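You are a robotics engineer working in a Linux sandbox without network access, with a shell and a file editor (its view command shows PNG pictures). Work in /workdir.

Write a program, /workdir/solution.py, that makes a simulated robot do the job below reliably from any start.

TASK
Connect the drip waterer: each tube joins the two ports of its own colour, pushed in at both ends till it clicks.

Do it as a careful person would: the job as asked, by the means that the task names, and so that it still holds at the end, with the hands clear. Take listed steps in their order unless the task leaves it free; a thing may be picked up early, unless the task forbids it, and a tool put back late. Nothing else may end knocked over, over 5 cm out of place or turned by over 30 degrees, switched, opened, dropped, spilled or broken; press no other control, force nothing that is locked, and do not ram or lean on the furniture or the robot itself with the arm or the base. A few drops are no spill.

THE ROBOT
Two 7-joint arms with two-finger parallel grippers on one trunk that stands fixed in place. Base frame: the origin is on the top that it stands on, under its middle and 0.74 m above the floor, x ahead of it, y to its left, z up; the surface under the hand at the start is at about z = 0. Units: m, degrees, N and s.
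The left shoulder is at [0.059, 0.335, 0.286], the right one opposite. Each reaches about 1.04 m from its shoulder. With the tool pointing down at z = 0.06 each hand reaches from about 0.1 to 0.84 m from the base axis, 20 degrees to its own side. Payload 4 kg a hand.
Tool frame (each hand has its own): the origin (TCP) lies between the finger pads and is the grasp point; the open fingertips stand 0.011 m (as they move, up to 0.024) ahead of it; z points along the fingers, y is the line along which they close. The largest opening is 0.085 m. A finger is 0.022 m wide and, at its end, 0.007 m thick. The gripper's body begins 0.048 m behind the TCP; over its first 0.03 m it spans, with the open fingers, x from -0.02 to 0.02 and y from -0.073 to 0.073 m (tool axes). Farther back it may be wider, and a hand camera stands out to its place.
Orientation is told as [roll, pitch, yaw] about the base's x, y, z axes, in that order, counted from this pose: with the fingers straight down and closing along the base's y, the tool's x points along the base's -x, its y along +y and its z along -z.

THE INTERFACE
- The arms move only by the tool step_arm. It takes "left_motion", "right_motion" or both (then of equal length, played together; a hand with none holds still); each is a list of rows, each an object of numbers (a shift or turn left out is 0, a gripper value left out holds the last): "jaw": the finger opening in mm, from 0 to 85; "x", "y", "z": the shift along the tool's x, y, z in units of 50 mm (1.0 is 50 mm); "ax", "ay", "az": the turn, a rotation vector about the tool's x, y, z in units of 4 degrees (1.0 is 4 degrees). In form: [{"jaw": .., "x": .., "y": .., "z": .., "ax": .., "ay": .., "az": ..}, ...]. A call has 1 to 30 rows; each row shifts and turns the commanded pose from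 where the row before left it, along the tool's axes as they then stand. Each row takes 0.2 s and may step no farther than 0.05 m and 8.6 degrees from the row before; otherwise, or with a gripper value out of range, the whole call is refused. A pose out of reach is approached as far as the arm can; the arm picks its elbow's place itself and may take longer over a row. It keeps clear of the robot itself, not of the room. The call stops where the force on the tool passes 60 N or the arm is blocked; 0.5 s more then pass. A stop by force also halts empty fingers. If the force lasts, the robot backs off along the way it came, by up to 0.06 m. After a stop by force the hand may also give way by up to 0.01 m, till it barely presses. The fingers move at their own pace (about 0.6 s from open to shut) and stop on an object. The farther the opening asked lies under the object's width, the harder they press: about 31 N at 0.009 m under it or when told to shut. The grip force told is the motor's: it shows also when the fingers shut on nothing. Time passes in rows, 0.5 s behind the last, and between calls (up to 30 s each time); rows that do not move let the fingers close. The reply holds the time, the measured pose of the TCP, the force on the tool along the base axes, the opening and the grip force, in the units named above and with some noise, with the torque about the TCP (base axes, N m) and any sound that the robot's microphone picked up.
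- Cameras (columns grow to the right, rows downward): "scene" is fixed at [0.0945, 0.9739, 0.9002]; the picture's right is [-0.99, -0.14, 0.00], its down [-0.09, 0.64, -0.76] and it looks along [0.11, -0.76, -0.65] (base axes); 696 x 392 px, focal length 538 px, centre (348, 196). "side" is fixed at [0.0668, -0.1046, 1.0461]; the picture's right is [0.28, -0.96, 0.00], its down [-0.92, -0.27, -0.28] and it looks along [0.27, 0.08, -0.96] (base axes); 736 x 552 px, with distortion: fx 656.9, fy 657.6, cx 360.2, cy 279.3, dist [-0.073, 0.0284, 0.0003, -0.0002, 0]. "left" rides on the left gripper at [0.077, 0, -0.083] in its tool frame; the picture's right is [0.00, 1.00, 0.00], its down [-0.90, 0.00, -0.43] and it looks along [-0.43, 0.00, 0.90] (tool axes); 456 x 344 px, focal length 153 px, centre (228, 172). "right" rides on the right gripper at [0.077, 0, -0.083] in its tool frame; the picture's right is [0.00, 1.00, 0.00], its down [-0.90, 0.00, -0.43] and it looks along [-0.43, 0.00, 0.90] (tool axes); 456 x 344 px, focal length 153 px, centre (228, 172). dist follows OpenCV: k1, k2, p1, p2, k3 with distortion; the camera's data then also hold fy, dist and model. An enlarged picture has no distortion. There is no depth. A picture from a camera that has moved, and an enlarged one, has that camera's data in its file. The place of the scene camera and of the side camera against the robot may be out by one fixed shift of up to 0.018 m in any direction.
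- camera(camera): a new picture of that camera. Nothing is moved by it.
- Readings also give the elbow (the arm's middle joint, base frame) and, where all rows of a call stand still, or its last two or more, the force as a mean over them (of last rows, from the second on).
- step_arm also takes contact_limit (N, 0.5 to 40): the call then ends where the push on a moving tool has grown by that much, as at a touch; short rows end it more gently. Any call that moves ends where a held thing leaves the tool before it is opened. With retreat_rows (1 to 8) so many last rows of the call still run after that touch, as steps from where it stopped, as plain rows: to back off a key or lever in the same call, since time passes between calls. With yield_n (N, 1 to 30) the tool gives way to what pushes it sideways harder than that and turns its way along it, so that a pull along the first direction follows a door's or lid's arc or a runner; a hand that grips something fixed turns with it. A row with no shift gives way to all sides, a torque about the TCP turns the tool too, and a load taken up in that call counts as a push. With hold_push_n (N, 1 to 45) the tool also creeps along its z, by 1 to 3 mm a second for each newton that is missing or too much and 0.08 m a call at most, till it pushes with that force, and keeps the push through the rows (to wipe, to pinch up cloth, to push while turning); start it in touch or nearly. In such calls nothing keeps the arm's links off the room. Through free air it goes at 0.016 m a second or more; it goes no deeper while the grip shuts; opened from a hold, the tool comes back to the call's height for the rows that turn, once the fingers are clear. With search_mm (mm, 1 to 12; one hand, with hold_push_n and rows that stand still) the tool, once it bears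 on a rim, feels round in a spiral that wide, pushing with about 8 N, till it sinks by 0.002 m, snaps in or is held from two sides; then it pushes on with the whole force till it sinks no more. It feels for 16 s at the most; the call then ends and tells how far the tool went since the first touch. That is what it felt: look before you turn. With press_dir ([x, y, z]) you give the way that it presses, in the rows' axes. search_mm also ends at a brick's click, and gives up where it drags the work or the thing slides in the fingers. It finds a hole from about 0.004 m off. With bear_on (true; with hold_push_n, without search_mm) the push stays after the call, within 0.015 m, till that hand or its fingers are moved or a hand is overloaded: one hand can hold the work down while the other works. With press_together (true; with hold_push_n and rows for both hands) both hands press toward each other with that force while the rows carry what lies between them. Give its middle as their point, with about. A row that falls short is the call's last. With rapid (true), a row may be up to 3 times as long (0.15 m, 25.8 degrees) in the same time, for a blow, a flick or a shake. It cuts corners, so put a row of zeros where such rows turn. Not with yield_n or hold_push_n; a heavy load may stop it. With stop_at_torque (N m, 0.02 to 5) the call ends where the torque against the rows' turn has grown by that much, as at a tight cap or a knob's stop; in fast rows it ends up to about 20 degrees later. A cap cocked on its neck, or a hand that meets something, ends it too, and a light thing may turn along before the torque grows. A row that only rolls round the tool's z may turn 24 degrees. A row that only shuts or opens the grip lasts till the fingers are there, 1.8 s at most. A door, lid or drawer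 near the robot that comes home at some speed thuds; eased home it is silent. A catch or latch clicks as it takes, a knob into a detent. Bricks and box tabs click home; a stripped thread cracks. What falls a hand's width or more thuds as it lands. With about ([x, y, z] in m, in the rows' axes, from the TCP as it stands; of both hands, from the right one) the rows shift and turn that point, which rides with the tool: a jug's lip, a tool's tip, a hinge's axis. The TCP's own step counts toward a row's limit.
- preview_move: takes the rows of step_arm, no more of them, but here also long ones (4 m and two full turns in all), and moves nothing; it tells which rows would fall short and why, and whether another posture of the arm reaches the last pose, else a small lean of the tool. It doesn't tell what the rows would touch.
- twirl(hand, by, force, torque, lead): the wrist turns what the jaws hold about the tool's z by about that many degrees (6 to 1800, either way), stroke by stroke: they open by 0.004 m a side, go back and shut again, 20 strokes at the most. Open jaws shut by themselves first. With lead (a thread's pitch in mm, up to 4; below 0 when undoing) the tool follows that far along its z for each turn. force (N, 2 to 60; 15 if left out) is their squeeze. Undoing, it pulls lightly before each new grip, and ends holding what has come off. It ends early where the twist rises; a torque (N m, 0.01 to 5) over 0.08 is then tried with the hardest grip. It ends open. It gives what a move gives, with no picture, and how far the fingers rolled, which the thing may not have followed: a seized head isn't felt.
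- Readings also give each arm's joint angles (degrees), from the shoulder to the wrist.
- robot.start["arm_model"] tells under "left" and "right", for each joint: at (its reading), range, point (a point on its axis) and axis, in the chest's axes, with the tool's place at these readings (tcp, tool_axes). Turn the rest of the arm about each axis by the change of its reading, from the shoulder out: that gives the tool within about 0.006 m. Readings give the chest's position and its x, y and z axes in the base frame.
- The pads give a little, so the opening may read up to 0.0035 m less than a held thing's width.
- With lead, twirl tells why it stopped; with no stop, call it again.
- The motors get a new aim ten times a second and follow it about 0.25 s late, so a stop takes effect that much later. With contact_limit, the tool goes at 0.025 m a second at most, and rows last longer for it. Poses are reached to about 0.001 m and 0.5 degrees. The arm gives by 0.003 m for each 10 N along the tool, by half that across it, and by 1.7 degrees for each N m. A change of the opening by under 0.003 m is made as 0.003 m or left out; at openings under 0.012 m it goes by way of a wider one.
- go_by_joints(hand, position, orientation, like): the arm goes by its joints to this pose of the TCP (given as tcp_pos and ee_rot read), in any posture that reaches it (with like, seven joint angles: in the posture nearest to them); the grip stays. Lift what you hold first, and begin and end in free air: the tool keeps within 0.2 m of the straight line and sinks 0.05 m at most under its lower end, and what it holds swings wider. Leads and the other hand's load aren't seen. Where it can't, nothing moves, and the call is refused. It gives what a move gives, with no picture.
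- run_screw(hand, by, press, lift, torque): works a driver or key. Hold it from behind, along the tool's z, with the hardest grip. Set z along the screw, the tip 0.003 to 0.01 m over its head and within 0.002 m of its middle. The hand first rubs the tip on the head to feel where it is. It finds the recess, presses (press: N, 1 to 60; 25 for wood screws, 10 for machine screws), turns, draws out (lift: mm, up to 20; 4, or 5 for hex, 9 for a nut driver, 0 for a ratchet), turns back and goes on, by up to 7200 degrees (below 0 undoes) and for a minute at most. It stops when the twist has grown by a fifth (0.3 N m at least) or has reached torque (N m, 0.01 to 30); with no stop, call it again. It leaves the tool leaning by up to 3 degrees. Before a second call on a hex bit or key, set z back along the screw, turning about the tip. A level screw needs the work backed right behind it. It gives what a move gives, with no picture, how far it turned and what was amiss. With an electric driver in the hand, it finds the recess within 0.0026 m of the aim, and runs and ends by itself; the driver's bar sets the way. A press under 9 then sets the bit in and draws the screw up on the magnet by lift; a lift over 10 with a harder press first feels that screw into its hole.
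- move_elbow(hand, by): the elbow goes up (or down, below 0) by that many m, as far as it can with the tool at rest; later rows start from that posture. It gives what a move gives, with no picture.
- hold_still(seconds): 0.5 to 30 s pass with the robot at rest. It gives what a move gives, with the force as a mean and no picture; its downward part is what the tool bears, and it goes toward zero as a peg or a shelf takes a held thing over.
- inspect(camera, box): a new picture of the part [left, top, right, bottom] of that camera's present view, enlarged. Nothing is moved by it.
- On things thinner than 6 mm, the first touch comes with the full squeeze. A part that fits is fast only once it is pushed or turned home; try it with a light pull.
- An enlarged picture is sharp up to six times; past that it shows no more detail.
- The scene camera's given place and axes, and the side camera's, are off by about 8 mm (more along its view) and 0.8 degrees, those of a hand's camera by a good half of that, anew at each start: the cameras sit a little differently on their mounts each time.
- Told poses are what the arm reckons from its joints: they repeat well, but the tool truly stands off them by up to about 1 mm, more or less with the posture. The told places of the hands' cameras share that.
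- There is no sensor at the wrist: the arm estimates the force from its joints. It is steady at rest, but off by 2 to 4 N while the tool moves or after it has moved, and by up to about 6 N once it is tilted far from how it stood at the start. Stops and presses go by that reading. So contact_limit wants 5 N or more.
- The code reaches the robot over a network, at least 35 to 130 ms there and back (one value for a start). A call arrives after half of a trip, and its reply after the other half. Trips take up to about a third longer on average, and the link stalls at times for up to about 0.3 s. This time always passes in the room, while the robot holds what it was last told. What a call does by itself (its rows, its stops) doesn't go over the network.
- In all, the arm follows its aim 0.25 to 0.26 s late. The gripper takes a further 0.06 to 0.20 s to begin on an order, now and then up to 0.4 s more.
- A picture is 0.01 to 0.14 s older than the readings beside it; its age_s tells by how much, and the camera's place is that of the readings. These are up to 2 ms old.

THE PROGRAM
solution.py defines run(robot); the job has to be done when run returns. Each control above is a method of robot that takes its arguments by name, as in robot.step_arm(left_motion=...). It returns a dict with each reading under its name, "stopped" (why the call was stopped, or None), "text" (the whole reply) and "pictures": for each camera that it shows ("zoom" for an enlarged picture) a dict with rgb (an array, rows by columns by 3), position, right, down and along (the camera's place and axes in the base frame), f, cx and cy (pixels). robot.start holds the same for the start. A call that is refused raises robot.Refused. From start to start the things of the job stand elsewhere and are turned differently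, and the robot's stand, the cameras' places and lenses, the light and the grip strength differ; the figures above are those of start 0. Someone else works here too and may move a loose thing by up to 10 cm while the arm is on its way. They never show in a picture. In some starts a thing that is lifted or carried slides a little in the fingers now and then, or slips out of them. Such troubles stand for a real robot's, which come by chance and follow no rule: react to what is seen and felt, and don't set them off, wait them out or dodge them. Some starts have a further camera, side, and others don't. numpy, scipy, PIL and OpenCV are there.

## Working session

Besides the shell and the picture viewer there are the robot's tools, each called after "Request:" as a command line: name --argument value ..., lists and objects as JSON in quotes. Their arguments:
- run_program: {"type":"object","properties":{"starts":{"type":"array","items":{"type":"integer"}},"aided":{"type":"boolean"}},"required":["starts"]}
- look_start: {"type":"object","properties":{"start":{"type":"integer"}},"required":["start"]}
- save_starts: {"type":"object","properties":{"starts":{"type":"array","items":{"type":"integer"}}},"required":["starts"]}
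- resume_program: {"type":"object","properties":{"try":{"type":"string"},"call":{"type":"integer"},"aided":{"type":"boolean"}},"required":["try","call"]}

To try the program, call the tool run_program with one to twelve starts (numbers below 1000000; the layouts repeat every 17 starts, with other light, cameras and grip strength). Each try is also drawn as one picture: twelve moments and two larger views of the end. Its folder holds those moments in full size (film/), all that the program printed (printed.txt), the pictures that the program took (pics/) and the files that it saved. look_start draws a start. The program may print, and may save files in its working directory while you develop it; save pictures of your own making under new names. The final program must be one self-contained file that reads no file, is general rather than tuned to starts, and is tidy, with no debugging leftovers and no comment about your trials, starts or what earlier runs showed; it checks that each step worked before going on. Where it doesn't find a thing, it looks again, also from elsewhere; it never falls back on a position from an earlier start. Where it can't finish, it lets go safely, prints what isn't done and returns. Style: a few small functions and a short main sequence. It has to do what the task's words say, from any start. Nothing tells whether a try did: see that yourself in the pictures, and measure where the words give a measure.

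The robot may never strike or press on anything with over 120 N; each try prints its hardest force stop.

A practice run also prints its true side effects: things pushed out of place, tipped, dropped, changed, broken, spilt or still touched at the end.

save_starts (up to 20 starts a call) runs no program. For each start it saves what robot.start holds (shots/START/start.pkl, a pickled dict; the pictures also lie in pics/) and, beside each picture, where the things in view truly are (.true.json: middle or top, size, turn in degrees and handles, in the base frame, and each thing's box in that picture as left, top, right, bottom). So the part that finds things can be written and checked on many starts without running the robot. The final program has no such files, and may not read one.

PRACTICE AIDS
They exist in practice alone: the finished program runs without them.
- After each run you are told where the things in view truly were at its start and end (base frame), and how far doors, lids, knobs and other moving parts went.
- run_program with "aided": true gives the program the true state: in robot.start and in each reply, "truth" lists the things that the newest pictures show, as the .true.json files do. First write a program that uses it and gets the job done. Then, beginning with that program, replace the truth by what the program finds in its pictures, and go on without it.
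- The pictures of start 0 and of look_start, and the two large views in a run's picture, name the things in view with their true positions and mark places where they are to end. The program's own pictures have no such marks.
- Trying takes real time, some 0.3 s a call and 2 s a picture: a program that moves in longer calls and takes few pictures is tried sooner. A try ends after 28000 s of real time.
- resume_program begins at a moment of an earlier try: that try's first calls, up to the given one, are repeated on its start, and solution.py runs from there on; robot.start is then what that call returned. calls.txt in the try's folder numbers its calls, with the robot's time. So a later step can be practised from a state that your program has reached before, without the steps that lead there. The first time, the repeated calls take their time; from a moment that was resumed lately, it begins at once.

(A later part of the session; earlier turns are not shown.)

Request:
resume_program --try "048_start157" --call 350

```text
start 157: the program ran to its end; ended at 538 s after 7 calls; force stops 0; side effects: dw tube white a is still touched; picture: runs/050_start157/film.png
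truly, at the start (base frame, m): red tube middle [0.235, -0.008, 0.003]; red coupler middle [0.217, 0.271, 0.007], turned 2.0 degrees; red coupler middle [0.252, -0.287, 0.007], turned 1.0 degrees; blue tube middle [0.395, 0.083, 0.006]; blue coupler middle [0.329, 0.317, 0.008], turned 117.0 degrees; blue coupler middle [0.447, -0.156, 0.008], turned 112.0 degrees; green tube middle [0.347, -0.22, 0.004]; green coupler middle [0.305, -0.041, 0.007], turned 12.0 degrees; green coupler middle [0.391, -0.4, 0.007], turned 12.0 degrees; yellow tube middle [0.412, -0.128, 0.004]; yellow coupler middle [0.417, 0.026, 0.007], turned 1.0 degrees; yellow coupler middle [0.408, -0.282, 0.007], turned -1.0 degrees; white tube middle [0.366, 0.242, 0.004]; white coupler middle [0.384, 0.383, 0.007], turned 0.0 degrees; white coupler middle [0.335, 0.102, 0.007], turned -9.0 degrees; water canister middle [0.554, 0.139, 0.083], turned -95.0 degrees
truly, at the end (base frame, m): red tube middle [0.235, -0.008, 0.003]; red coupler middle [0.217, 0.271, 0.007], turned 2.0 degrees; red coupler middle [0.252, -0.287, 0.007], turned 1.0 degrees; blue tube middle [0.38, 0.03, 0.018]; blue coupler middle [0.324, 0.249, 0.01], turned -155.0 degrees; blue coupler middle [0.373, -0.213, 0.008], turned 15.0 degrees; green tube middle [0.345, -0.219, 0.004]; green coupler middle [0.304, -0.038, 0.007], turned 6.0 degrees; green coupler middle [0.39, -0.398, 0.007], turned 7.0 degrees; yellow tube middle [0.395, -0.188, 0.019]; yellow coupler middle [0.469, -0.135, 0.036], turned -85.0 degrees; yellow coupler middle [0.468, -0.253, 0.036], turned 90.0 degrees; white tube middle [0.381, 0.079, 0.025]; white coupler middle [0.429, 0.15, 0.037], turned 81.0 degrees; white coupler middle [0.469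, 0.025, 0.036], turned 86.0 degrees; water canister middle [0.554, 0.139, 0.083], turned -95.0 degrees
start [0. 0. 0.] [26.0, -22.2, -16.6] [-17.1  -4.9  -5.8] [-0.2   0.55  0.18] None None
nose down 1.5 [ 0.  -0.1 -0.4] [26.0, -20.6, -16.7] [-16.6  -3.4  -7.3] [-0.16  0.59  0.14] None None
nose down 3.0 [0.1 0.  0. ] [26.2, -19.1, -16.4] [-17.8  -3.4  -5.2] [-0.4   0.37  0.15] None None
nose down 4.5 [-0.1  0.  -0.3] [25.9, -17.6, -16.3] [-16.7  -4.8  -6.3] [-0.33  0.43  0.18] None None
nose down 0.0 [ 0.2  0.  -0.1] [26.1, -22.0, -16.4] [-17.5  -4.6  -4.1] [-0.19  0.43 -0.01] None None
nose down -1.5 [2.6 0.6 0.3] [26.0, -23.9, -16.5] [-13.8  -3.5  -5.5] [-0.34  0.42  0.05] None None
nose down -3.0 [4.3 0.7 0.5] [25.9, -25.4, -16.5] [-9.5 -1.9 -6.9] [-0.3   0.29 -0.03] snap None
```

Request:
resume_program --try "048_start164" --call 144

```text
start 164: the program ran to its end; ended at 245 s after 17 calls; force stops 0; side effects: dw tube yellow b is still touched; picture: runs/051_start164/film.png
truly, at the start (base frame, m): red tube middle [0.209, 0.078, 0.003]; red coupler middle [0.182, 0.356, 0.007], turned 4.0 degrees; red coupler middle [0.236, -0.2, 0.007], turned 3.0 degrees; blue tube middle [0.371, 0.011, 0.003]; blue coupler middle [0.327, 0.257, 0.007], turned 8.0 degrees; blue coupler middle [0.415, -0.234, 0.007], turned 8.0 degrees; green tube middle [0.43, -0.236, 0.004]; green coupler middle [0.409, -0.053, 0.007], turned 5.0 degrees; green coupler middle [0.451, -0.42, 0.007], turned 5.0 degrees; yellow tube middle [0.46, -0.077, 0.004]; yellow coupler middle [0.438, 0.076, 0.007], turned 7.0 degrees; yellow coupler middle [0.482, -0.23, 0.007], turned 7.0 degrees; white tube middle [0.364, 0.243, 0.004]; white coupler middle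 [0.353, 0.387, 0.007], turned 3.0 degrees; white coupler middle [0.374, 0.099, 0.007], turned 3.0 degrees; black velvet planter middle [0.545, 0.313, 0.077], turned -90.0 degrees
truly, at the end (base frame, m): red tube middle [0.209, 0.078, 0.003]; red coupler middle [0.182, 0.356, 0.007], turned 4.0 degrees; red coupler middle [0.236, -0.2, 0.007], turned 3.0 degrees; blue tube middle [0.371, 0.011, 0.003]; blue coupler middle [0.327, 0.257, 0.007], turned 6.0 degrees; blue coupler middle [0.415, -0.234, 0.007], turned 3.0 degrees; green tube middle [0.43, -0.236, 0.004]; green coupler middle [0.409, -0.053, 0.007], turned 4.0 degrees; green coupler middle [0.451, -0.42, 0.007], turned 4.0 degrees; yellow tube middle [0.411, -0.194, 0.027]; yellow coupler middle [0.469, -0.135, 0.036], turned -169.0 degrees; yellow coupler middle [0.509, -0.23, 0.038], turned 92.0 degrees; white tube middle [0.364, 0.243, 0.004]; white coupler middle [0.353, 0.387, 0.007], turned 3.0 degrees; white coupler middle [0.374, 0.099, 0.007], turned 3.0 degrees; silver dragon planter middle [0.583, -0.28, 0.077], turned -98.0 degrees
start [0. 0. 0.] [-9.1, -28.0, -1.7] [-18.6   3.   -2.9] [ 0.16  0.11 -0.06] None None
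nose down 1.5 [ 0.2 -0.1  0. ] [-9.2, -26.7, -1.8] [-20.6   3.6  -2.1] [ 0.08 -0.05 -0.01] None None
nose down 3.0 [-0. -0.  0.] [-9.1, -25.3, -1.6] [-18.8   4.7  -1.3] [ 0.05  0.31 -0.12] None None
nose down 4.5 [-0.  0. -0.] [-9.1, -24.0, -1.7] [-19.6   3.6  -2.8] [ 0.13  0.17 -0.12] None None
nose down 0.0 [ 0.8  0.5 -0.1] [-9.3, -28.2, -1.4] [-16.9   3.2  -3.6] [ 0.33  0.11 -0.23] None None
nose down -1.5 [ 1.   0.6 -0.4] [-9.0, -29.8, -1.5] [-16.5   2.6  -3.3] [ 0.31  0.21 -0.13] None None
nose down -3.0 [ 2.3  0.7 -0.2] [-8.8, -31.2, -1.7] [-15.1   2.3  -3.3] [0.38 0.27 0.04] None None
nose down -4.5 [ 2.9  0.6 -0.2] [-9.0, -32.8, -1.6] [-14.4   2.9  -4. ] [0.18 0.44 0.06] None None
nose down 0.0 [ 3.   0.7 -0.2] [-9.2, -28.3, -1.5] [-13.6   3.4  -5.2] [ 0.18 -0.15 -0.03] None None
yaw left 1.5 [ 2.7  0.6 -0.5] [-8.9, -28.5, -0.2] [-12.3   4.3  -6.2] [ 0.26  0.08 -0.17] None None
yaw left 3.0 [ 3.   0.9 -0.2] [-8.9, -28.3, 1.2] [-13.3   3.5  -5.1] [ 0.16  0.03 -0.02] None None
yaw left 4.5 [ 2.8  0.9 -0.3] [-9.2, -28.5, 2.8] [-13.4   4.   -4.1] [ 0.09  0.3  -0.25] None None
yaw left 0.0 [ 2.9  0.4 -0.5] [-8.9, -28.3, -1.4] [-12.8   2.6  -4.7] [ 0.3   0.16 -0.14] None None
yaw left -1.5 [ 2.8  0.5 -0.3] [-8.9, -28.3, -3.2] [-13.8   3.9  -3.5] [ 0.18  0.35 -0.07] None None
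yaw left -3.0 [ 2.8  0.7 -0.1] [-9.0, -28.3, -4.6] [-12.3   4.5  -3.8] [ 0.22  0.34 -0.17] None None
yaw left -4.5 [ 3.   0.7 -0.2] [-8.6, -28.4, -6.3] [-12.9   3.7  -3.8] [ 0.45  0.24 -0.05] None None
yaw left 0.0 [ 2.8  0.7 -0.2] [-9.0, -28.3, -1.7] [-13.8   4.   -4.9] [0.36 0.07 0.01] None None
```

```bash
cd /workdir && ls && wc -l p1.py p2.py p3.py && cat p3.py
```

```text
build.sh
core.py
core2.py
dbg.py
e1_tmp.py
ed.py
final.sh
lg.sh
lib0.py
main_t.py
mont.py
p1.py
p2.py
p3.py
pics
runs
shots
sm.sh
solution.py
start0
t_16.py
t_a.py
t_cal.py
t_cal2.py
t_calls.py
t_cast.py
t_click.py
t_col.py
t_cont.py
t_corner.py
t_crowd.py
t_dim.py
t_ends.py
t_flip.py
t_hold.py
t_hold2.py
t_hop.py
t_jump.py
t_lay.py
t_leaf.py
t_lint.py
t_lone.py
t_lone2.py
t_map.py
t_mend.py
t_mirror.py
t_open.py
t_pano.py
t_pics.py
t_pl.py
t_plan.py
t_push.py
t_reach.py
t_relay.py
t_rim.py
t_ring.py
t_state.py
t_stress.py
t_sur.py
t_svc.py
t_top.py
t_veil.py
t_wb.py
t_yaw.py
tmp
tools_geo.py
tools_io.py
tools_kin.py
tools_montage.py
tools_run.py
  519 p1.py
  174 p2.py
  713 p3.py
 1406 total


# ---------------------------------------------------------------- planning

LOOKOUTS = [(0.28, 0.0, 0.38), (0.42, 0.14, 0.38), (0.42, -0.14, 0.38)]
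# From where a hand looks at the pump's rings to calibrate its camera: (yaw, tilt, back, up).
PUMP_VIEWS = [(0, 15, 0.12, 0.14), (-30, 15, 0.11, 0.11), (0, 0, 0.07, 0.12), (30, 15, 0.11, 0.11), (0, 35, 0.08, 0.07)]
# The work area has a wall on its right, and low things stand about on its left.
WORK_HALF_WIDTH, CLUTTER_HEIGHT = 0.462, 0.09
TRAVEL_HEIGHT, CARRY_HEIGHT, STAND_OFF = 0.21, 0.105, 0.026
TUBE_JAW, LOOSE_JAW, COUPLER_JAW, RIM_JAW, WIDE_JAW = 13, 18, 22, 24, 50
RADII = {COUPLER_JAW: COUPLER_RADIUS, TUBE_JAW: TUBE_RADIUS}
TILTS, MOST_PUSH_TILT, MOST_PICK_TILT = (10, 16, 22, 28), 30, 34
MOST_STEPS, SURE_MATCH, SURE_HOLD = 40, 0.72, 0.58
# How far back from a planter's face its rim is taken, and at what tilt.
RIM_GRIPS = [(0.023, 7), (0.025, 10), (0.022, 4), (0.026, 14)]

Plan = namedtuple("Plan", "cost lean")
NO_PLAN = Plan(np.inf, None)
# How a hand takes something from the table: floor is the height of what lies under its fingertips.
Grasp = namedtuple("Grasp", "arm point lean jaw floor")


def cheapest(plans):
    return min(plans, key=lambda plan: plan.cost, default=NO_PLAN)


class Table:
    """What is known of the things on the table, and what a hand can do among them."""

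    def __init__(self, arms):
        self.arms, self.stations = arms, make_stations()
        self.pump = self.stations[0]
        self.view, self.ends, self.awkward, self.bold = None, [], [], False
        # Couplers left in a port without a click, and those of which one was heard to pop loose, as (station, colour).
        self.hanging, self.doubtful = [], []

    def open_ports(self, colours=HUES):
        return [(station, colour) for colour in colours for station in self.stations if colour in station.open_ports()]

    def other(self, arm):
        return self.arms[arm is self.arms[0]]

    def partner(self, station, colour):
        return next(other for other in self.stations if colour in other.ports and other is not station)

    def hands_for(self, station, colour):
        """Both arms, the better first: the left one serves the left one of a tube's ports, which leaves the tube in a plain bow."""
        on_left, swap = station.pose[1] > self.partner(station, colour).pose[1], station.failures[colour] % 4 >= 2
        return self.arms if on_left != swap else self.arms[::-1]

    def urgency(self, colour):
        """Sorts the tubes: troublesome ones last, half-done ones first, then those that the others would be plugged in over."""
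        ports = self.open_ports([colour])
        lane = np.mean([end.centre[0] for end in self.ends if end.colour == colour] or 0)
        return sum(station.failures[colour] for station, _ in ports) // 3, len(ports), min(self.pump.pose[0] - lane, 0.09)

    def tasks(self, colour, arm):
        """The loose ends of a tube, each with the station that it belongs in; first the one that suits this arm."""
        stations = sorted((s for s, _ in self.open_ports([colour])), key=lambda s: s.pose[1])
        ends = sorted((e for e in self.ends if e.colour == colour), key=lambda e: e.centre[1] + 0.1 * heading(e.yaw)[1])
        if len(ends) == 1 and ends[0].yaw > 0:
            stations = stations[-1:]
        return sorted(zip(ends, stations), key=lambda task: self.hands_for(task[1], colour)[0] is not arm)

    def gap(self, points, skip=None):
        """The least distance from points to the stations and to the sides of the work area."""
        left = np.maximum(WORK_HALF_WIDTH - points[:, 1], points[:, 2] - CLUTTER_HEIGHT).min()
        right = WORK_HALF_WIDTH + points[:, 1].min()
        return min([left, right] + [s.gap(points) for s in self.stations if s is not skip and s.pose is not None])

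    def trouble(self, arm, places, lean, skip=None):
        """How awkward these places are for a hand at this lean: 0 is at ease, over 1 will not do."""
        axes = attitude(*lean)
        tight = (0.02 - min(self.gap(HAND @ axes.T + place, skip) for place in places)) / 0.016
        tight = max(0, tight, (0.27 - np.linalg.norm(places[0] - 0.31 * axes[:, 2] - self.other(arm).shoulder)) / 0.05)
        return tight if tight > 1 else max([tight] + [arm.posture(place, lean)[1] for place in places])

    def easiest(self, arm, options, skip=None):
        """The best plan among (penalty, places, lean) options."""
        best = NO_PLAN
        for penalty, places, lean in sorted(options, key=lambda option: option[0]):
            if penalty < best.cost and (trouble := self.trouble(arm, places, lean, skip)) <= 1:
                best = cheapest([best, Plan(penalty + trouble, lean)])
        return best

    def plan_push(self, arm, station, colour, tilt):
        """How a hand at this tilt can bring a coupler up to a port and push it home."""
        yaw, options = station.pose[2], []
        seat = station.port(colour) - (COUPLER_HALF + 0.002) * heading(yaw)
        if tilt < station.least_tilt or self.gap(seat - np.outer([0.03, 0.045, 0.06], heading(yaw)), station) < 0.008:
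            return NO_PLAN
        for roll in (0, 8, -8, 16, -16, 24, -24):
            place = seat - 0.022 * attitude(yaw, tilt, roll)[:, 2]
            options.append((abs(roll) / 50, [place, place - STAND_OFF * heading(yaw)], (yaw, tilt, roll)))
        return self.easiest(arm, options, station)

    def plan_level(self, arm, hold, station, colour):
        """The lean at which a hand can bring its coupler up to a port level, or nearly; None if there is none."""
        tilts = np.clip(hold.tilt + np.array([0, -3, 3, -6, 6]), station.least_tilt, MOST_PUSH_TILT)
        leans = (self.plan_push(arm, station, colour, tilt).lean for tilt in tilts if abs(tilt - hold.tilt) < 6.5)
        return next(filter(None, leans), None)

    def plan_grip(self, arm, point, yaw, jaw, floor):
        """How a hand can take a coupler or a tube just to move it."""
        tilts, rolls = ((10, 0, 20, -10), (0, 8, -8, 15, -15)) if jaw == COUPLER_JAW and not floor else ((0, 10, -10), (0,))
        leans = [(arm.natural(yaw), tilt, roll) for tilt in tilts for roll in rolls]
        return self.easiest(arm, [(abs(lean[1] - tilts[0]) / 40 + abs(lean[2]) / 20, [grip_place(point, lean, jaw, floor)], lean)
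                                  for lean in leans])

    def push_costs(self, arm, station, colour):
        """The tilts at which a hand can serve a port, with what each costs."""
        costs = {tilt: self.plan_push(arm, station, colour, tilt).cost + abs(tilt - 16) / 60 for tilt in TILTS}
        return {tilt: cost for tilt, cost in costs.items() if cost < np.inf}

    def taker(self, station, colour):
        """The better of the arms that can serve a port, with its push costs; (None, None) if neither can."""
        takers = ((arm, self.push_costs(arm, station, colour)) for arm in self.hands_for(station, colour))
        return next((taker for taker in takers if taker[1]), (None, None))

    def plan_pick(self, arm, end, push_costs):
        """How a hand can take a coupler so that it can then plug it in, without turning the long way round."""
        if abs(arm.natural(end.yaw)) > 200:
            return NO_PLAN
        leans = [(arm.natural(end.yaw), tilt, roll) for tilt in push_costs for roll in (0, 8, -8)]
        return self.easiest(arm, [(push_costs[lean[1]] + abs(lean[2]) / 20, [grip_place(end.centre, lean, COUPLER_JAW)], lean)
                                  for lean in leans])

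    def misses_at(self, point):
        return sum(np.linalg.norm(point - spot) < 0.008 for spot in self.awkward)

    def others(self, colour):
        return tube_map(self.view, [other for other in HUES if other != colour])

    def bows(self):
        """Where the tubes lie that are plugged in at both ends."""
        return tube_map(self.view, [colour for colour in HUES if not self.open_ports([colour])])

    def is_free(self, point, yaw, colour, jaw):
        """Whether the fingers have room on both sides of a coupler or tube here, and have not failed here before."""
        return not self.misses_at(point) and not crowded(self.view, self.others(colour), point, yaw, RADII[jaw], jaw)

    def crossings(self, end):
        """Where an end's tube runs under a bow, as (point, yaw), from the coupler back."""
        bows = self.bows()
        return [(point, yaw) for point, yaw in trace(self.view, end)
                if crosses(self.view, bows, point - 0.005 * heading(yaw), point + 0.005 * heading(yaw))]

    def snag(self, end, station):
        """The last crossing under a bow that this end would be wound round on the way to its port, or None."""
        port = station.port(end.colour) - 0.04 * heading(station.pose[2])
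        if not self.bold and crosses(self.view, self.bows(), end.centre, port):
            return next((point for point, yaw in self.crossings(end)[::-1] if (port - point) @ heading(yaw) < 0), None)
        return None

    def handholds(self, end, partner, snag):
        """Where an end can be taken, as (point, yaw, jaw, floor): by its coupler, if need be above a tube beside it, or by its tube."""
        body = COUPLER_HALF * heading(end.yaw)
        covered = crosses(self.view, self.others(end.colour), end.centre - body, end.centre + body, 2 * COUPLER_RADIUS + TUBE_RADIUS)
        if snag is None and self.misses_at(end.centre) < 2 and not covered:
            floor = 0 if self.is_free(end.centre, end.yaw, end.colour, COUPLER_JAW) else 1.7 * TUBE_RADIUS
            yield end.centre, end.yaw, COUPLER_JAW, floor
        for point, yaw in itertools.islice(trace(self.view, end), 1, None):
            behind_snag = snag is None or np.linalg.norm(point - end.centre) > np.linalg.norm(snag - end.centre) + 0.02
            near_plug = end.colour in partner.joined and np.linalg.norm(point - partner.port(end.colour)) < 0.14
            in_sight = self.view.sample(self.view.tint(end.colour), point + np.outer([-0.008, 0, 0.008], heading(yaw))).min() > 0.25
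            if behind_snag and in_sight and not near_plug and self.is_free(point, yaw, end.colour, TUBE_JAW):
                yield point, yaw, TUBE_JAW, 0

    def plan_shift(self, end, station):
        """A way to move an end to where it is easy to take: (grasp, resting place), or None.

        A tube that runs under a bow is not carried over one, and a snagged end is drawn out backwards.
        """
        def is_allowed(spot):
            return ((snag is None or np.linalg.norm(spot - snag) > np.linalg.norm(point - end.centre) + 0.05)
                    and not (fenced and crosses(self.view, bows, point, spot)))

        taker, _ = self.taker(station, end.colour)
        snag, bows, fenced = self.snag(end, station), self.bows(), self.crossings(end) and not self.bold
        for point, yaw, jaw, floor in self.handholds(end, self.partner(station, end.colour), snag) if taker else ():
            options = []
            for arm, turn in itertools.product(self.arms, (0, 180)):
                cost, lean = self.plan_grip(arm, point, yaw + turn, jaw, floor)
                if lean:
                    keeps_hold = arm is taker and turn == 0 and jaw == COUPLER_JAW
                    options.append((cost + 3 * max(0, -arm.side * point[1]) - keeps_hold, Grasp(arm, point, lean, jaw, floor)))
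            for _, grasp in sorted(options, key=lambda option: option[0])[:3]:
                if rest := self.resting_place(grasp, end, station, is_allowed):
                    return grasp, rest
        return None

    def open_spots(self, grasp, end, station, is_allowed):
        """Where a held end can be taken without pulling on its other end, as (turn, centre), the handiest first."""
        others, partner = self.others(end.colour), self.partner(station, end.colour)
        anchor, behind = partner.port(end.colour), (grasp.point - end.centre) * [1, 1, 0]
        spans = np.linalg.norm([end.centre - anchor, station.port(end.colour) - anchor], axis=1)
        tether = spans.max() if end.colour in partner.joined else 1
        leash = max(np.linalg.norm(grasp.point - anchor), tether - np.linalg.norm(behind))
        patch, options = lattice(np.arange(-0.07, 0.04, 0.003), np.arange(-0.03, 0.031, 0.003), [0]), []
        for centre in lattice(np.arange(0.22, 0.41, 0.02), np.arange(-0.3, 0.31, 0.02), [COUPLER_RADIUS]):
            distance = np.linalg.norm((centre - end.centre)[:2])
            if 0.03 < distance < 0.3 and np.linalg.norm(centre - anchor) < tether and self.gap(centre[None]) > 0.06:
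                for turn in range(-90, 91, 30):
                    spot = centre + behind @ frame(turn)
                    if np.linalg.norm(spot - anchor) < leash and is_allowed(spot):
                        crowding = self.view.sample(others, centre + patch @ frame(end.yaw + turn)).mean()
                        cost = distance + abs(turn) / 900 + abs(centre[0] - 0.34) / 2 + abs(centre[1]) / 4 + 3 * crowding
                        options.append((cost, turn, centre))
        return [option[1:] for option in sorted(options, key=lambda option: option[0])]

    def resting_place(self, grasp, end, station, is_allowed=lambda spot: True):
        """Where an end that is held with this grasp can be laid down so that it is easy to take: (end, place, lean), or None."""
        others, behind = self.others(end.colour), (grasp.point - end.centre) * [1, 1, 0]
        taker, costs = self.taker(station, end.colour)
        for turn, centre in self.open_spots(grasp, end, station, is_allowed)[:200] if taker else ():
            laid, lean = End(end.colour, centre, end.yaw + turn), (grasp.lean[0] + turn, np.clip(grasp.lean[1], -10, 28), 0)
            place = grip_place(centre + behind @ frame(turn), lean, COUPLER_JAW, grasp.floor)
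            if (not crowded(self.view, others, centre, laid.yaw, COUPLER_RADIUS, COUPLER_JAW + 8)
                    and self.trouble(grasp.arm, [place], lean) < 0.9
                    and self.plan_pick(taker, laid, costs).cost < min(costs.values()) + 0.9):
                log("   rest at", centre[:2], round(laid.yaw))  #D
                return laid, place, lean
        return None

    def roomier_poses(self, planter):
        """For each small turn of a planter, the place within a little way of its home that leaves a hand most room at its ports."""
< truncated lines 303-519 >
...anister was not found")

    def check_plugs(self, view):
        """Take back as open any port whose coupler is no longer in it."""
        for station in self.table.stations:
            for colour in [colour for colour in station.joined if shows_open(view, station, colour)]:
                print(f"The {colour} tube has come out of the {station.name}.")
                station.joined.remove(colour)
                self.table.doubtful.clear()

    def gather_ends(self, view, found):
        """Add the couplers of a view to those found, if need be also half-covered ones; tells whether that makes enough."""
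        colours = [colour for colour in HUES if self.table.open_ports([colour])]
        found += [fit for colour in colours for fit in spot_couplers(view, colour)]
        if not self.keep_ends(found, SURE_MATCH):
            mended = view.mended()
            found += [fit for colour in colours for fit in spot_couplers(mended, colour) if fit[1] > SURE_MATCH]
        return self.keep_ends(found, SURE_MATCH)

    def guess_ends(self, found):
        """Make up for missing ends by following their tubes from the other end, or else with poor matches."""
        table = self.table
        known = table.ends + [End(colour, s.port(colour) - COUPLER_HALF * heading(s.pose[2]), s.pose[2])
                              for s in table.stations for colour in s.joined]
        counts = Counter(end.colour for end in known)
        guesses = [far_end(table.view, end) for end in known if counts[end.colour] == 1]
        log("   traced", [e and (e.colour, e.centre[:2], round(e.yaw)) for e in guesses])  #D
        self.keep_ends(found + [(end, SURE_MATCH) for end in guesses if end], 0.55)

    def keep_ends(self, found, least):
        """Take the best matches as the loose ends, one for each open port; tells whether there are enough."""
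        ends = self.table.ends = []
        for end, match in sorted(found, key=lambda fit: -fit[1]):
            known = [other for other in ends if other.colour == end.colour]
            if (match > least and len(known) < len(self.table.open_ports([end.colour]))
                    and all(np.linalg.norm(other.centre - end.centre) > 0.02 for other in known)):
                ends.append(end)
        return len(ends) == len(self.table.open_ports())

    # Handling

    def hover(self, arm, place, lean):
        self.use(arm)
        arm.fly(place * [1, 1, 0] + TRAVEL_HEIGHT * UP, lean, 0.2)
        arm.jaw(40)
        arm.fly(place + 0.065 * UP, lean)
        arm.rest()

    def pick(self, grasp, end):
        """Look closely at an end and take it from the table; returns how its coupler sits in the fingers, if that is what they hold.

        The spot counts as awkward until the end has been plugged in from there.
        """
        arm, point, lean, jaw, floor = grasp
        self.table.awkward.append(point)
        self.hover(arm, grip_place(point, lean, jaw, floor), lean)
        view = arm.look(point, 5)
        if jaw == TUBE_JAW:
            return arm.grip(grip_place(centre_on_tube(view, end.colour, point, lean[0]), lean, jaw), lean, jaw, 2 * TUBE_RADIUS)
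        near, match = fit_coupler(view, end.colour, point)
        turn = (near.yaw - end.yaw + 180) % 360 - 180
        log("   close", (near.centre - end.centre)[:2] * 1000, round(turn, 1), round(match, 2))  #D
        if match < (0.6 if floor else 0.75) or abs(turn) > 20 or np.linalg.norm(near.centre - point) > 0.012:
            raise Setback("the coupler does not lie as it seemed to")
        return clasp(arm, near.centre, (lean[0] + turn, *lean[1:]), jaw, floor)

    def secure(self, arm, hold, station, colour):
        """See how a coupler just taken sits in the fingers, and take it again if it is askew, too far along or too pitched."""
        seen, match, ahead = review_hold(arm, hold)
        pitch = 0 if match < SURE_HOLD or self.table.plan_level(arm, seen, station, colour) else hold.tilt - seen.tilt
        if match >= SURE_HOLD and abs(ahead) < 0.004 and not pitch:
            return seen
        log("   again", round(ahead * 1000, 1), round(match, 2), round(pitch, 1))  #D
        centre = arm.place + arm.axes @ hold.offset + np.clip(ahead, -0.009, 0.009) * heading(arm.lean[0])
        lean = (arm.lean[0], np.clip(hold.tilt + pitch, -10, MOST_PICK_TILT), arm.lean[2])
        if pitch and self.table.trouble(arm, [grip_place(centre, lean, LOOSE_JAW)], lean) > 1:
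            raise Setback("the coupler lies too steeply to be taken here")
        seen, match, ahead = review_hold(arm, clasp(arm, centre, lean, LOOSE_JAW)._replace(tilt=lean[1] - pitch))
        log("   anew", round(ahead * 1000, 1), round(match, 2), round(seen.tilt, 1))  #D
        if match < max(0.4, SURE_HOLD - 0.03 * (1 + station.failures[colour])) or abs(ahead) > 0.009:
            raise Setback("the coupler does not sit well in the fingers")
        return seen

    def carry(self, arm, place, lean):
        """Lift what the hand holds and bring it to carrying height over a place, round the stations."""
        width = arm.opening
        if arm.glide(arm.place * [1, 1, 0] + CARRY_HEIGHT * UP, contact_limit=15)["stopped"]:
            raise Setback("the tube is caught or has slipped out")
        start, goal = np.r_[arm.place, arm.lean], np.r_[place[:2], CARRY_HEIGHT, lean]

        def margin(route):
            poses = np.vstack([np.linspace(a, b, 8) for a, b in zip(route, route[1:])])[2:-2]
            return min(0.02, min(self.table.gap(pose[:3] + HAND @ attitude(*pose[3:]).T) for pose in poses))

        routes = [[start, goal]] + [[start, start + (goal - start) * share + [-back, 0, up, 0, 0, 0], goal]
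                                    for back, up, share in itertools.product((0.04, 0.08, 0.12), (0, 0.05), (0.5, 0.8, 0.2))]
        route = max(routes, key=margin)
        if margin(route) < 0.02 or len(route) > 2: log("   route", len(route), round(margin(route), 3))  #D
        for pose in route[1:]:
            arm.fly(pose[:3], pose[3:], 0.1)
            if arm.opening < width - 0.002:
                raise Setback("it slipped out of the fingers")

    def stand_off(self, arm, hold, station, colour):
        """The place and lean at which a hand holds its coupler level, or nearly, a little way before a port."""
        lean = self.table.plan_level(arm, hold, station, colour)
        if lean is None:
            raise Setback("the coupler sits askew in the fingers")
        centre = station.port(colour) - (STAND_OFF + COUPLER_HALF) * heading(lean[0]) - 0.001 * UP
        return centre - attitude(*lean) @ hold.offset, lean

    def line_up(self, arm, hold, station, colour):
        """Go to the stand-off, and again if the coupler has turned in the fingers; returns how it then sits in them."""
        for _ in range(3):
            if arm.glide(*self.stand_off(arm, hold, station, colour), contact_limit=10)["stopped"]:
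                raise Setback("the hand was stopped in front of the port")
            arm.rest()
            before, hold = hold, check_hold(arm, hold)
            if abs(hold.tilt - before.tilt) < 4:
                return hold
        raise Setback("the coupler keeps turning in the fingers")

    def plug(self, arm, hold, station, colour):
        self.carry(arm, *self.stand_off(arm, hold, station, colour))
        for _ in range(2):
            hold = self.line_up(arm, hold, station, colour)
            if push_home(arm, hold, station, colour):
                station.joined.add(colour)
                return
        raise Setback(f"the {colour} coupler did not click home")

    def lay_down(self, arm, place, lean):
        self.carry(arm, place, lean)
        arm.glide(place, lean, contact_limit=8)

    def let_go(self):
        """Open the fingers, widely where there is room, and lift the hand clear."""
        arm = self.arm
        if arm.place[2] < TRAVEL_HEIGHT - 0.02:
            roomy = self.table.gap(arm.place + HAND @ arm.axes.T) > 0.022
            arm.jaw(max(WIDE_JAW if roomy else COUPLER_JAW, min(85, arm.opening * 1000 + 6)))
            arm.glide(arm.place - 0.02 * arm.axes[:, 2])
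            arm.glide(arm.place + 0.045 * UP)
            arm.fly(arm.place * [1, 1, 0] + TRAVEL_HEIGHT * UP, arm.lean)

    # Whole steps

    def connect(self, arm, hold, station, colour):
        """Plug in the coupler that a hand has just taken; where that fails after it was lifted, lay it down again."""
        place, lean = arm.place, arm.lean
        try:
            self.plug(arm, self.secure(arm, hold, station, colour), station, colour)
        except Setback as setback:
            log("   trouble:", setback)  #D
            station.failures[colour] += 1
            if arm.opening > 0.01 and arm.place[2] > place[2] + 0.01:
                held = End(colour, arm.place + arm.axes @ hold.offset, arm.lean[0])
                rest = self.table.resting_place(Grasp(arm, held.centre, arm.lean, COUPLER_JAW, 0), held, station)
                self.lay_down(arm, *(rest[1:] if rest else (place, lean)))
            raise
        self.table.awkward.pop()

    def shift(self, end, station, grasp, rest):
        """Move an end that can't be plugged in from where it lies; if the same hand can then do it, it grips anew and goes on."""
        log("shift", end.colour, end.centre[:2], round(end.yaw), grasp.arm.name, grasp.point[:2], np.round(grasp.lean), grasp.jaw, grasp.floor)  #D
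        arm, (laid, place, lean) = grasp.arm, rest
        station.failures[end.colour] += 0.5
        hold = self.pick(grasp, end)
        self.lay_down(arm, place, lean)
        new = self.table.plan_pick(arm, laid, self.table.push_costs(arm, station, end.colour)).lean
        if hold and new and abs(new[0] - lean[0]) < 1:
            log("connect", laid.colour, laid.centre[:2], "to", station.name, arm.name, np.round(new), "regrip")  #D
            self.connect(arm, regrip(arm, laid, new), station, end.colour)

    def reseat(self, station, colour, arm, tilt):
        """Draw out a coupler that may not be latched and plug it in anew. A doubtful one that does not pop was the loose one."""
        log("reseat", colour, station.name, arm.name, tilt)  #D
        table, ahead = self.table, heading(station.pose[2])
        station.failures[colour] += 1
        lean = table.plan_push(arm, station, colour, tilt).lean
        hold = Hold(np.array([0, 0, 0.02]), tilt)
        place = station.port(colour) - (COUPLER_HALF + 0.005) * ahead - attitude(*lean) @ hold.offset
        self.hover(arm, place, lean)
        arm.grip(place, lean, COUPLER_JAW, 2 * COUPLER_RADIUS)
        reply = arm.draw_out(arm.place - 0.02 * ahead)
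        if colour in station.joined:
            station.joined.remove(colour)
            table.doubtful = [plug for plug in table.doubtful if plug != (station, colour) and "pop" in str(reply.get("heard"))]
        if reply["stopped"]:
            raise Setback(f"the {colour} coupler did not come out of the {station.name}")
        self.plug(arm, check_hold(arm, hold), station, colour)

    def nudge(self, planter, arm, start, goal):
        """Take a planter by its outer rim and slide it a little way; the second move makes up for how far the arm gave."""
        planter.failures["nudge"] += 1
        self.hover(arm, *start)
        arm.grip(*start, RIM_JAW, RIM_WIDTH)
        planter.handled = True
        for _ in range(2):
            if arm.glide(*goal, pace=0.003)["stopped"]:
                raise Setback(f"the {planter.name} did not come along")
            arm.rest()
            log("   slid", (arm.place - goal[0]) * 1000, arm.force, arm.opening)  #D

    def take_step(self):
        """Advance the job; where nothing can be tried, take fewer precautions next time and look with the other hand."""
        self.idle = 0 if self.advance() else self.idle + 1
        self.table.bold = self.idle > 0
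        if self.idle:
            self.table.awkward.clear()
            self.use(self.table.other(self.arm))

    def advance(self):
        """Do the next thing that brings the job nearer its end; tells whether there was any."""
        table = self.table
        for planter in table.stations[2:]:
            if way := table.plan_nudge(planter):
                self.nudge(planter, *way)
                return True
        for station, colour in table.hanging + table.doubtful:
            arm, costs = table.taker(station, colour)
            if arm and station.failures[colour] < 5:
                self.reseat(station, colour, arm, min(costs, key=costs.get))
                return True
        return any(self.work_on(colour) for colour in sorted(HUES, key=table.urgency))

    def work_on(self, colour):
        """Plug in an end of this tube, or else move one to where it can be taken; tells whether either could be tried."""
        table = self.table
        tasks = table.tasks(colour, self.arm)
        for choice, (end, station) in itertools.product((0, 1), tasks):
            arm = table.hands_for(station, colour)[choice]
            if table.is_free(end.centre, end.yaw, colour, COUPLER_JAW) and table.snag(end, station) is None:
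                if lean := table.plan_pick(arm, end, table.push_costs(arm, station, colour)).lean:
                    log("connect", end.colour, end.centre[:2], "to", station.name, arm.name, np.round(lean))  #D
                    self.connect(arm, self.pick(Grasp(arm, end.centre, lean, COUPLER_JAW, 0), end), station, colour)
                    return True
            log("   no plan for", end.colour, end.centre[:2], round(end.yaw), station.name, arm.name, "" if table.is_free(end.centre, end.yaw, colour, COUPLER_JAW) else "crowded", table.snag(end, station))  #D
        for end, station in tasks:
            if way := table.plan_shift(end, station):
                self.shift(end, station, *way)
                return True
        return False


@contextmanager
def setbacks_told(robot):
    """A failed step, a refused move or a picture that makes no sense ends only that step."""
    try:
        yield
    except (Setback, robot.Refused, ValueError, cv2.error) as setback:
        print("Setback:", setback)


def run(robot):
    job = Job(robot)
    for _ in range(MOST_STEPS):
        with setbacks_told(robot):
            job.let_go()
            job.look_over()
            if not (job.table.open_ports() or job.table.doubtful) or job.idle > 2:
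                break
            job.take_step()
    with setbacks_told(robot):
        job.let_go()
        job.arm.park()
    print(" " * 3100)  #D
    missing = [f"the {colour} tube is not plugged into the {station.name}" for station, colour in job.table.open_ports()]
    missing += [f"the {colour} tube may be loose in the {station.name}" for station, colour in job.table.doubtful]
    print(f"Not done: {'; '.join(missing)}." if missing else "Every tube has clicked home at both ends.")
```

```bash
cd /workdir && cat p2.py && cat build.sh final.sh && cat ed.py
```

```text
# ---------------------------------------------------------------- moving

# How far out each elbow is at ease, and how far it may go: there is a wall on the right.
ELBOW_ROOM = {"left": (0.40, 0.62), "right": (0.355, 0.39)}


def hand_outline():
    """Points on the outside of a slightly open gripper and of its camera, in tool axes."""
    depth, half_x, half_y = np.array([(-0.2, 0.05, 0.05), (-0.10, 0.045, 0.05), (-0.078, 0.045, 0.067), (-0.075, 0.02, 0.067),
                                      (-0.067, 0.02, 0.067), (-0.027, 0.02, 0.042), (-0.013, 0.013, 0.028),
                                      (0.012, 0.011, 0.025), (0.024, 0.011, 0.018)]).T
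    border = [p for p in lattice(np.linspace(-1, 1, 3), np.linspace(-1, 1, 9)) if np.abs(p).max() == 1]
    gripper = [(a * np.interp(z, depth, half_x), b * np.interp(z, depth, half_y), z)
               for z in np.arange(0.024, -0.2, -0.008) for a, b in border]
    return np.vstack([gripper, lattice(np.linspace(0.05, 0.11, 5), np.linspace(-0.03, 0.03, 5), [-0.11, -0.065])])


HAND = hand_outline()


def grip_place(point, lean, jaw, floor=0.0):
    """Where the TCP goes for the fingertips to straddle a point and all but touch what lies under it."""
    axes = attitude(*lean)
    tips = lattice([-0.011, 0.011], np.array([-1, 1]) * (jaw / 2000 + 0.007), [0.024]) @ axes.T
    return point + axes[:, 2] * (floor + 0.001 - tips[:, 2].min() - point[2]) / axes[2, 2]


class Arm:
    """One arm with its hand and camera."""

    def __init__(self, robot, name):
        self.robot, self.name, self.side = robot, name, 1 if name == "left" else -1
        self.model = {key: np.array(value) for key, value in robot.start["arm_model"][name].items()}
        self.chest = np.array(robot.start["chest position"])
        self.shoulder = self.chest + self.model["point"][1]
        self.mount, self.calibrated, self.clicks, self.popped = np.zeros(6), False, 0, False
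        self.gains = white_balance(robot.start["pictures"][name]["rgb"])
        self.read(robot.start)
        self.lean = np.array([robot.start[name + "_ee_rot"][2], 0.0, 0.0])

    def read(self, reply):
        self.place = np.array(reply[self.name + "_tcp_pos"])
        self.axes = Rotation.from_euler("xyz", reply[self.name + "_ee_rot"], degrees=True).as_matrix() @ FINGERS_DOWN
        self.force = np.array(reply[self.name + "_force"])  #D
        self.opening = reply[self.name + "_opening"]
        self.clicks += "snap" in str(reply.get("heard"))
        self.popped |= "pop" in str(reply.get("heard"))
        if (reply.get("stopped") or reply.get("heard") not in (None, "snap")) and "sank and bears" not in str(reply.get("stopped")): log("     >", str(reply.get("stopped"))[:80], reply.get("heard"), self.place, self.force, reply["time"])  #D
        return reply

    def natural(self, yaw):
        """The same heading, counted the way round that this wrist can turn."""
        return self.side * ((self.side * yaw + 45) % 360 - 45)

    def forward(self, joints):
        """The tool's place and axes, and the elbow's place, at these joint angles."""
        model, turn, shift = self.model, np.eye(3), self.chest
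        turns = Rotation.from_rotvec(model["axis"] * (joints - model["at"])[:, None], degrees=True).as_matrix()
        for k, (point, own) in enumerate(zip(model["point"], turns)):
            if k == 3:
                elbow = turn @ point + shift
            shift, turn = shift + turn @ (point - own @ point), turn @ own
        return turn @ model["tcp"] + shift, turn @ model["tool_axes"].T, elbow

    def strain(self, q, elbow):
        """How near a posture comes to each of its bounds: 0 is at ease, 1 is as far as it should go."""
        ease, limit = ELBOW_ROOM[self.name]
        outward = (elbow[1] * self.side - ease) / (limit - ease)
        return np.maximum(0, [(45 - q[5]) / 22, (q[5] - 95) / 16, (abs(q[6]) - 135) / 25, (q[3] - 130) / 11, outward])

    def posture(self, place, lean):
        """Joint angles for a pose, with the elbow in and the wrist well bent, and their strain."""
        axes = attitude(*lean)

        def cost(q):
            p, a, elbow = self.forward(q)
            strain = self.strain(q, elbow)
            return np.r_[(p - place) * 1000, (a - axes).ravel() * 80, strain * 0.3, max(strain[-1] - 1, 0) * 100, (q[2] + 15) * 0.003]

        low, high = (self.model["range"] + [3, -3]).T
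        low[2], high[2], low[5] = -70, 20, 15
        wrist = place - 0.31 * axes[:, 2] - self.shoulder
        bearing = np.degrees(np.arctan2(wrist[1], wrist[0]))
        seed = np.clip([-self.side * bearing - 13, 30, -15, 100, 20, 60, 177 - self.side * (lean[0] - bearing)], low + 1, high - 1)
        fit = least_squares(cost, seed, bounds=(low, high), x_scale=10.0, xtol=1e-4, ftol=1e-4, max_nfev=80)
        return fit.x, np.abs(fit.fun[:12]).max() + self.strain(fit.x, self.forward(fit.x)[2]).max()

    def fly(self, place, lean, stride=0.13):
        """Go through free air along a straight line, in short hops between chosen postures."""
        start, goal = np.r_[self.place, self.lean], np.r_[place, lean]
        count = int(max(np.linalg.norm((goal - start)[:3]) / stride, np.abs(goal - start)[3:].max() / 50)) + 1
        for aim in np.linspace(start, goal, count + 1)[1:]:
            joints, _ = self.posture(aim[:3], aim[3:])
            reached, axes, _ = self.forward(joints)
            angles = Rotation.from_matrix(axes @ FINGERS_DOWN).as_euler("xyz", degrees=True)
            try:
                reply = self.robot.go_by_joints(hand=self.name, position=reached.tolist(),
                                                orientation=angles.tolist(), like=joints.tolist())
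            except self.robot.Refused as refusal:
                raise Setback(f"the {self.name} arm found no way: {refusal}")
            self.lean = aim[3:]
            if self.read(reply)["stopped"]:
                raise Setback(f"the {self.name} arm was stopped: {reply['stopped']}")

    def glide(self, place, lean=None, pace=0.02, **options):
        """Move the tool in a straight line, by at most pace a row, turning it to a lean if one is given."""
        turn = np.zeros(3)
        if lean is not None:
            self.lean, turn = np.array(lean, float), Rotation.from_matrix(self.axes.T @ attitude(*lean)).as_rotvec()
        shift, rows = place - self.place, []
        count = min(30, int(max(np.linalg.norm(shift) / pace, np.degrees(np.linalg.norm(turn)) / 6)) + 1)
        for k in range(count):
            axes = self.axes @ Rotation.from_rotvec(turn * k / count).as_matrix()
            row = np.r_[axes.T @ shift / 0.05, np.degrees(turn) / 4] / count
            rows.append(dict(zip(("x", "y", "z", "ax", "ay", "az"), row.tolist())))
        return self.step(rows, **options)

    def step(self, rows, **options):
        return self.read(self.robot.step_arm(**{self.name + "_motion": rows}, **options))

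    def jaw(self, millimetres):
        return self.step([{"jaw": millimetres}, {}])

    def grip(self, place, lean, jaw, width, give=0.0035):
        """Come down along the fingers to a place and shut them there on something of this width, which may give a little."""
        self.jaw(jaw)
        above = [place - 0.02 * attitude(*lean)[:, 2]] if self.place[2] > place[2] + 0.03 else []
        for aim in above + [place]:
            self.glide(aim, lean, pace=0.004, contact_limit=8)
            self.rest(0.5)
            miss = self.place - aim  #D
            if np.linalg.norm(self.place - aim) > 0.0035:
                log("   down", miss * 1000, self.force)  #D
                raise Setback("the fingers met something on their way down")
        if self.jaw(0)["stopped"]:
            raise Setback("the fingers met something as they shut")
        log("   grip", self.opening, np.round(miss * 1000, 1), self.force)  #D
        if not width - give < self.opening < width + 0.0022:
            raise Setback(f"the fingers shut to {self.opening * 1000:.1f} mm")

    def draw_out(self, place):
        """Draw a held coupler out of its port; the pop of its latch is then no cause for doubt."""
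        popped, reply = self.popped, self.glide(place, pace=0.001, contact_limit=15)
        self.popped = popped
        return reply

    def park(self):
        self.fly([0.52, 0.36 * self.side, 0.57], [35 * self.side, 25, 0], 0.2)

    def rest(self, seconds=0.6):
        self.read(self.robot.hold_still(seconds=seconds))

    def enlarge(self, box):
        picture = self.robot.inspect(camera=self.name, box=box)["pictures"]["zoom"]
        return {**picture, "rgb": picture["rgb"].astype(np.float32) * self.gains}

    def look(self, point, zoom):
        """An enlarged view about a point in the room."""
        local = self.axes.T @ (point - self.place) - [0.077, 0, -0.083]
        depth, half = max(local @ [-0.43, 0, 0.903], 0.01), np.array([228, 172]) / zoom
        middle = np.clip([228, 172] + 153 * np.array([local[1], local @ [-0.903, 0, -0.43]]) / depth, half, [456, 344] - half)
        return View(self.enlarge([int(round(v)) for v in (*(middle - half), *(middle + half))]), self.mount)

    def panorama(self):
        """One sharp view of all that lies in front of the fingers, pieced together from enlarged pictures."""
        whole, f, centre = np.zeros((688, 1368, 3), np.float32), 459.0, np.array([684.0, 516.0])
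        for top, left in itertools.product((0, 114), (0, 152, 304)):
            tile = self.enlarge([left, top, left + 152, top + 115])
            scale = f / tile["f"]
            shift = centre - 0.5 - scale * (np.array([tile["cx"], tile["cy"]]) - 0.5)
            cv2.warpAffine(tile["rgb"], np.c_[np.eye(2) * scale, shift], whole.shape[1::-1], whole, borderMode=cv2.BORDER_TRANSPARENT)
        return View({**tile, "rgb": whole, "f": f, "cx": centre[0], "cy": centre[1]}, self.mount)
cat p1.py dbg.py p2.py p3.py > solution.py
cat p1.py p2.py p3.py | grep -v '#D$' > solution.py
def sub(path, old, new):
    s=open(path).read(); assert s.count(old)==1,(path,s.count(old),old[:60]); open(path,'w').write(s.replace(old,new))
def between(path, a, b, new):
    s=open(path).read(); i=s.index(a); j=s.index(b,i); open(path,'w').write(s[:i]+new+s[j:])
```

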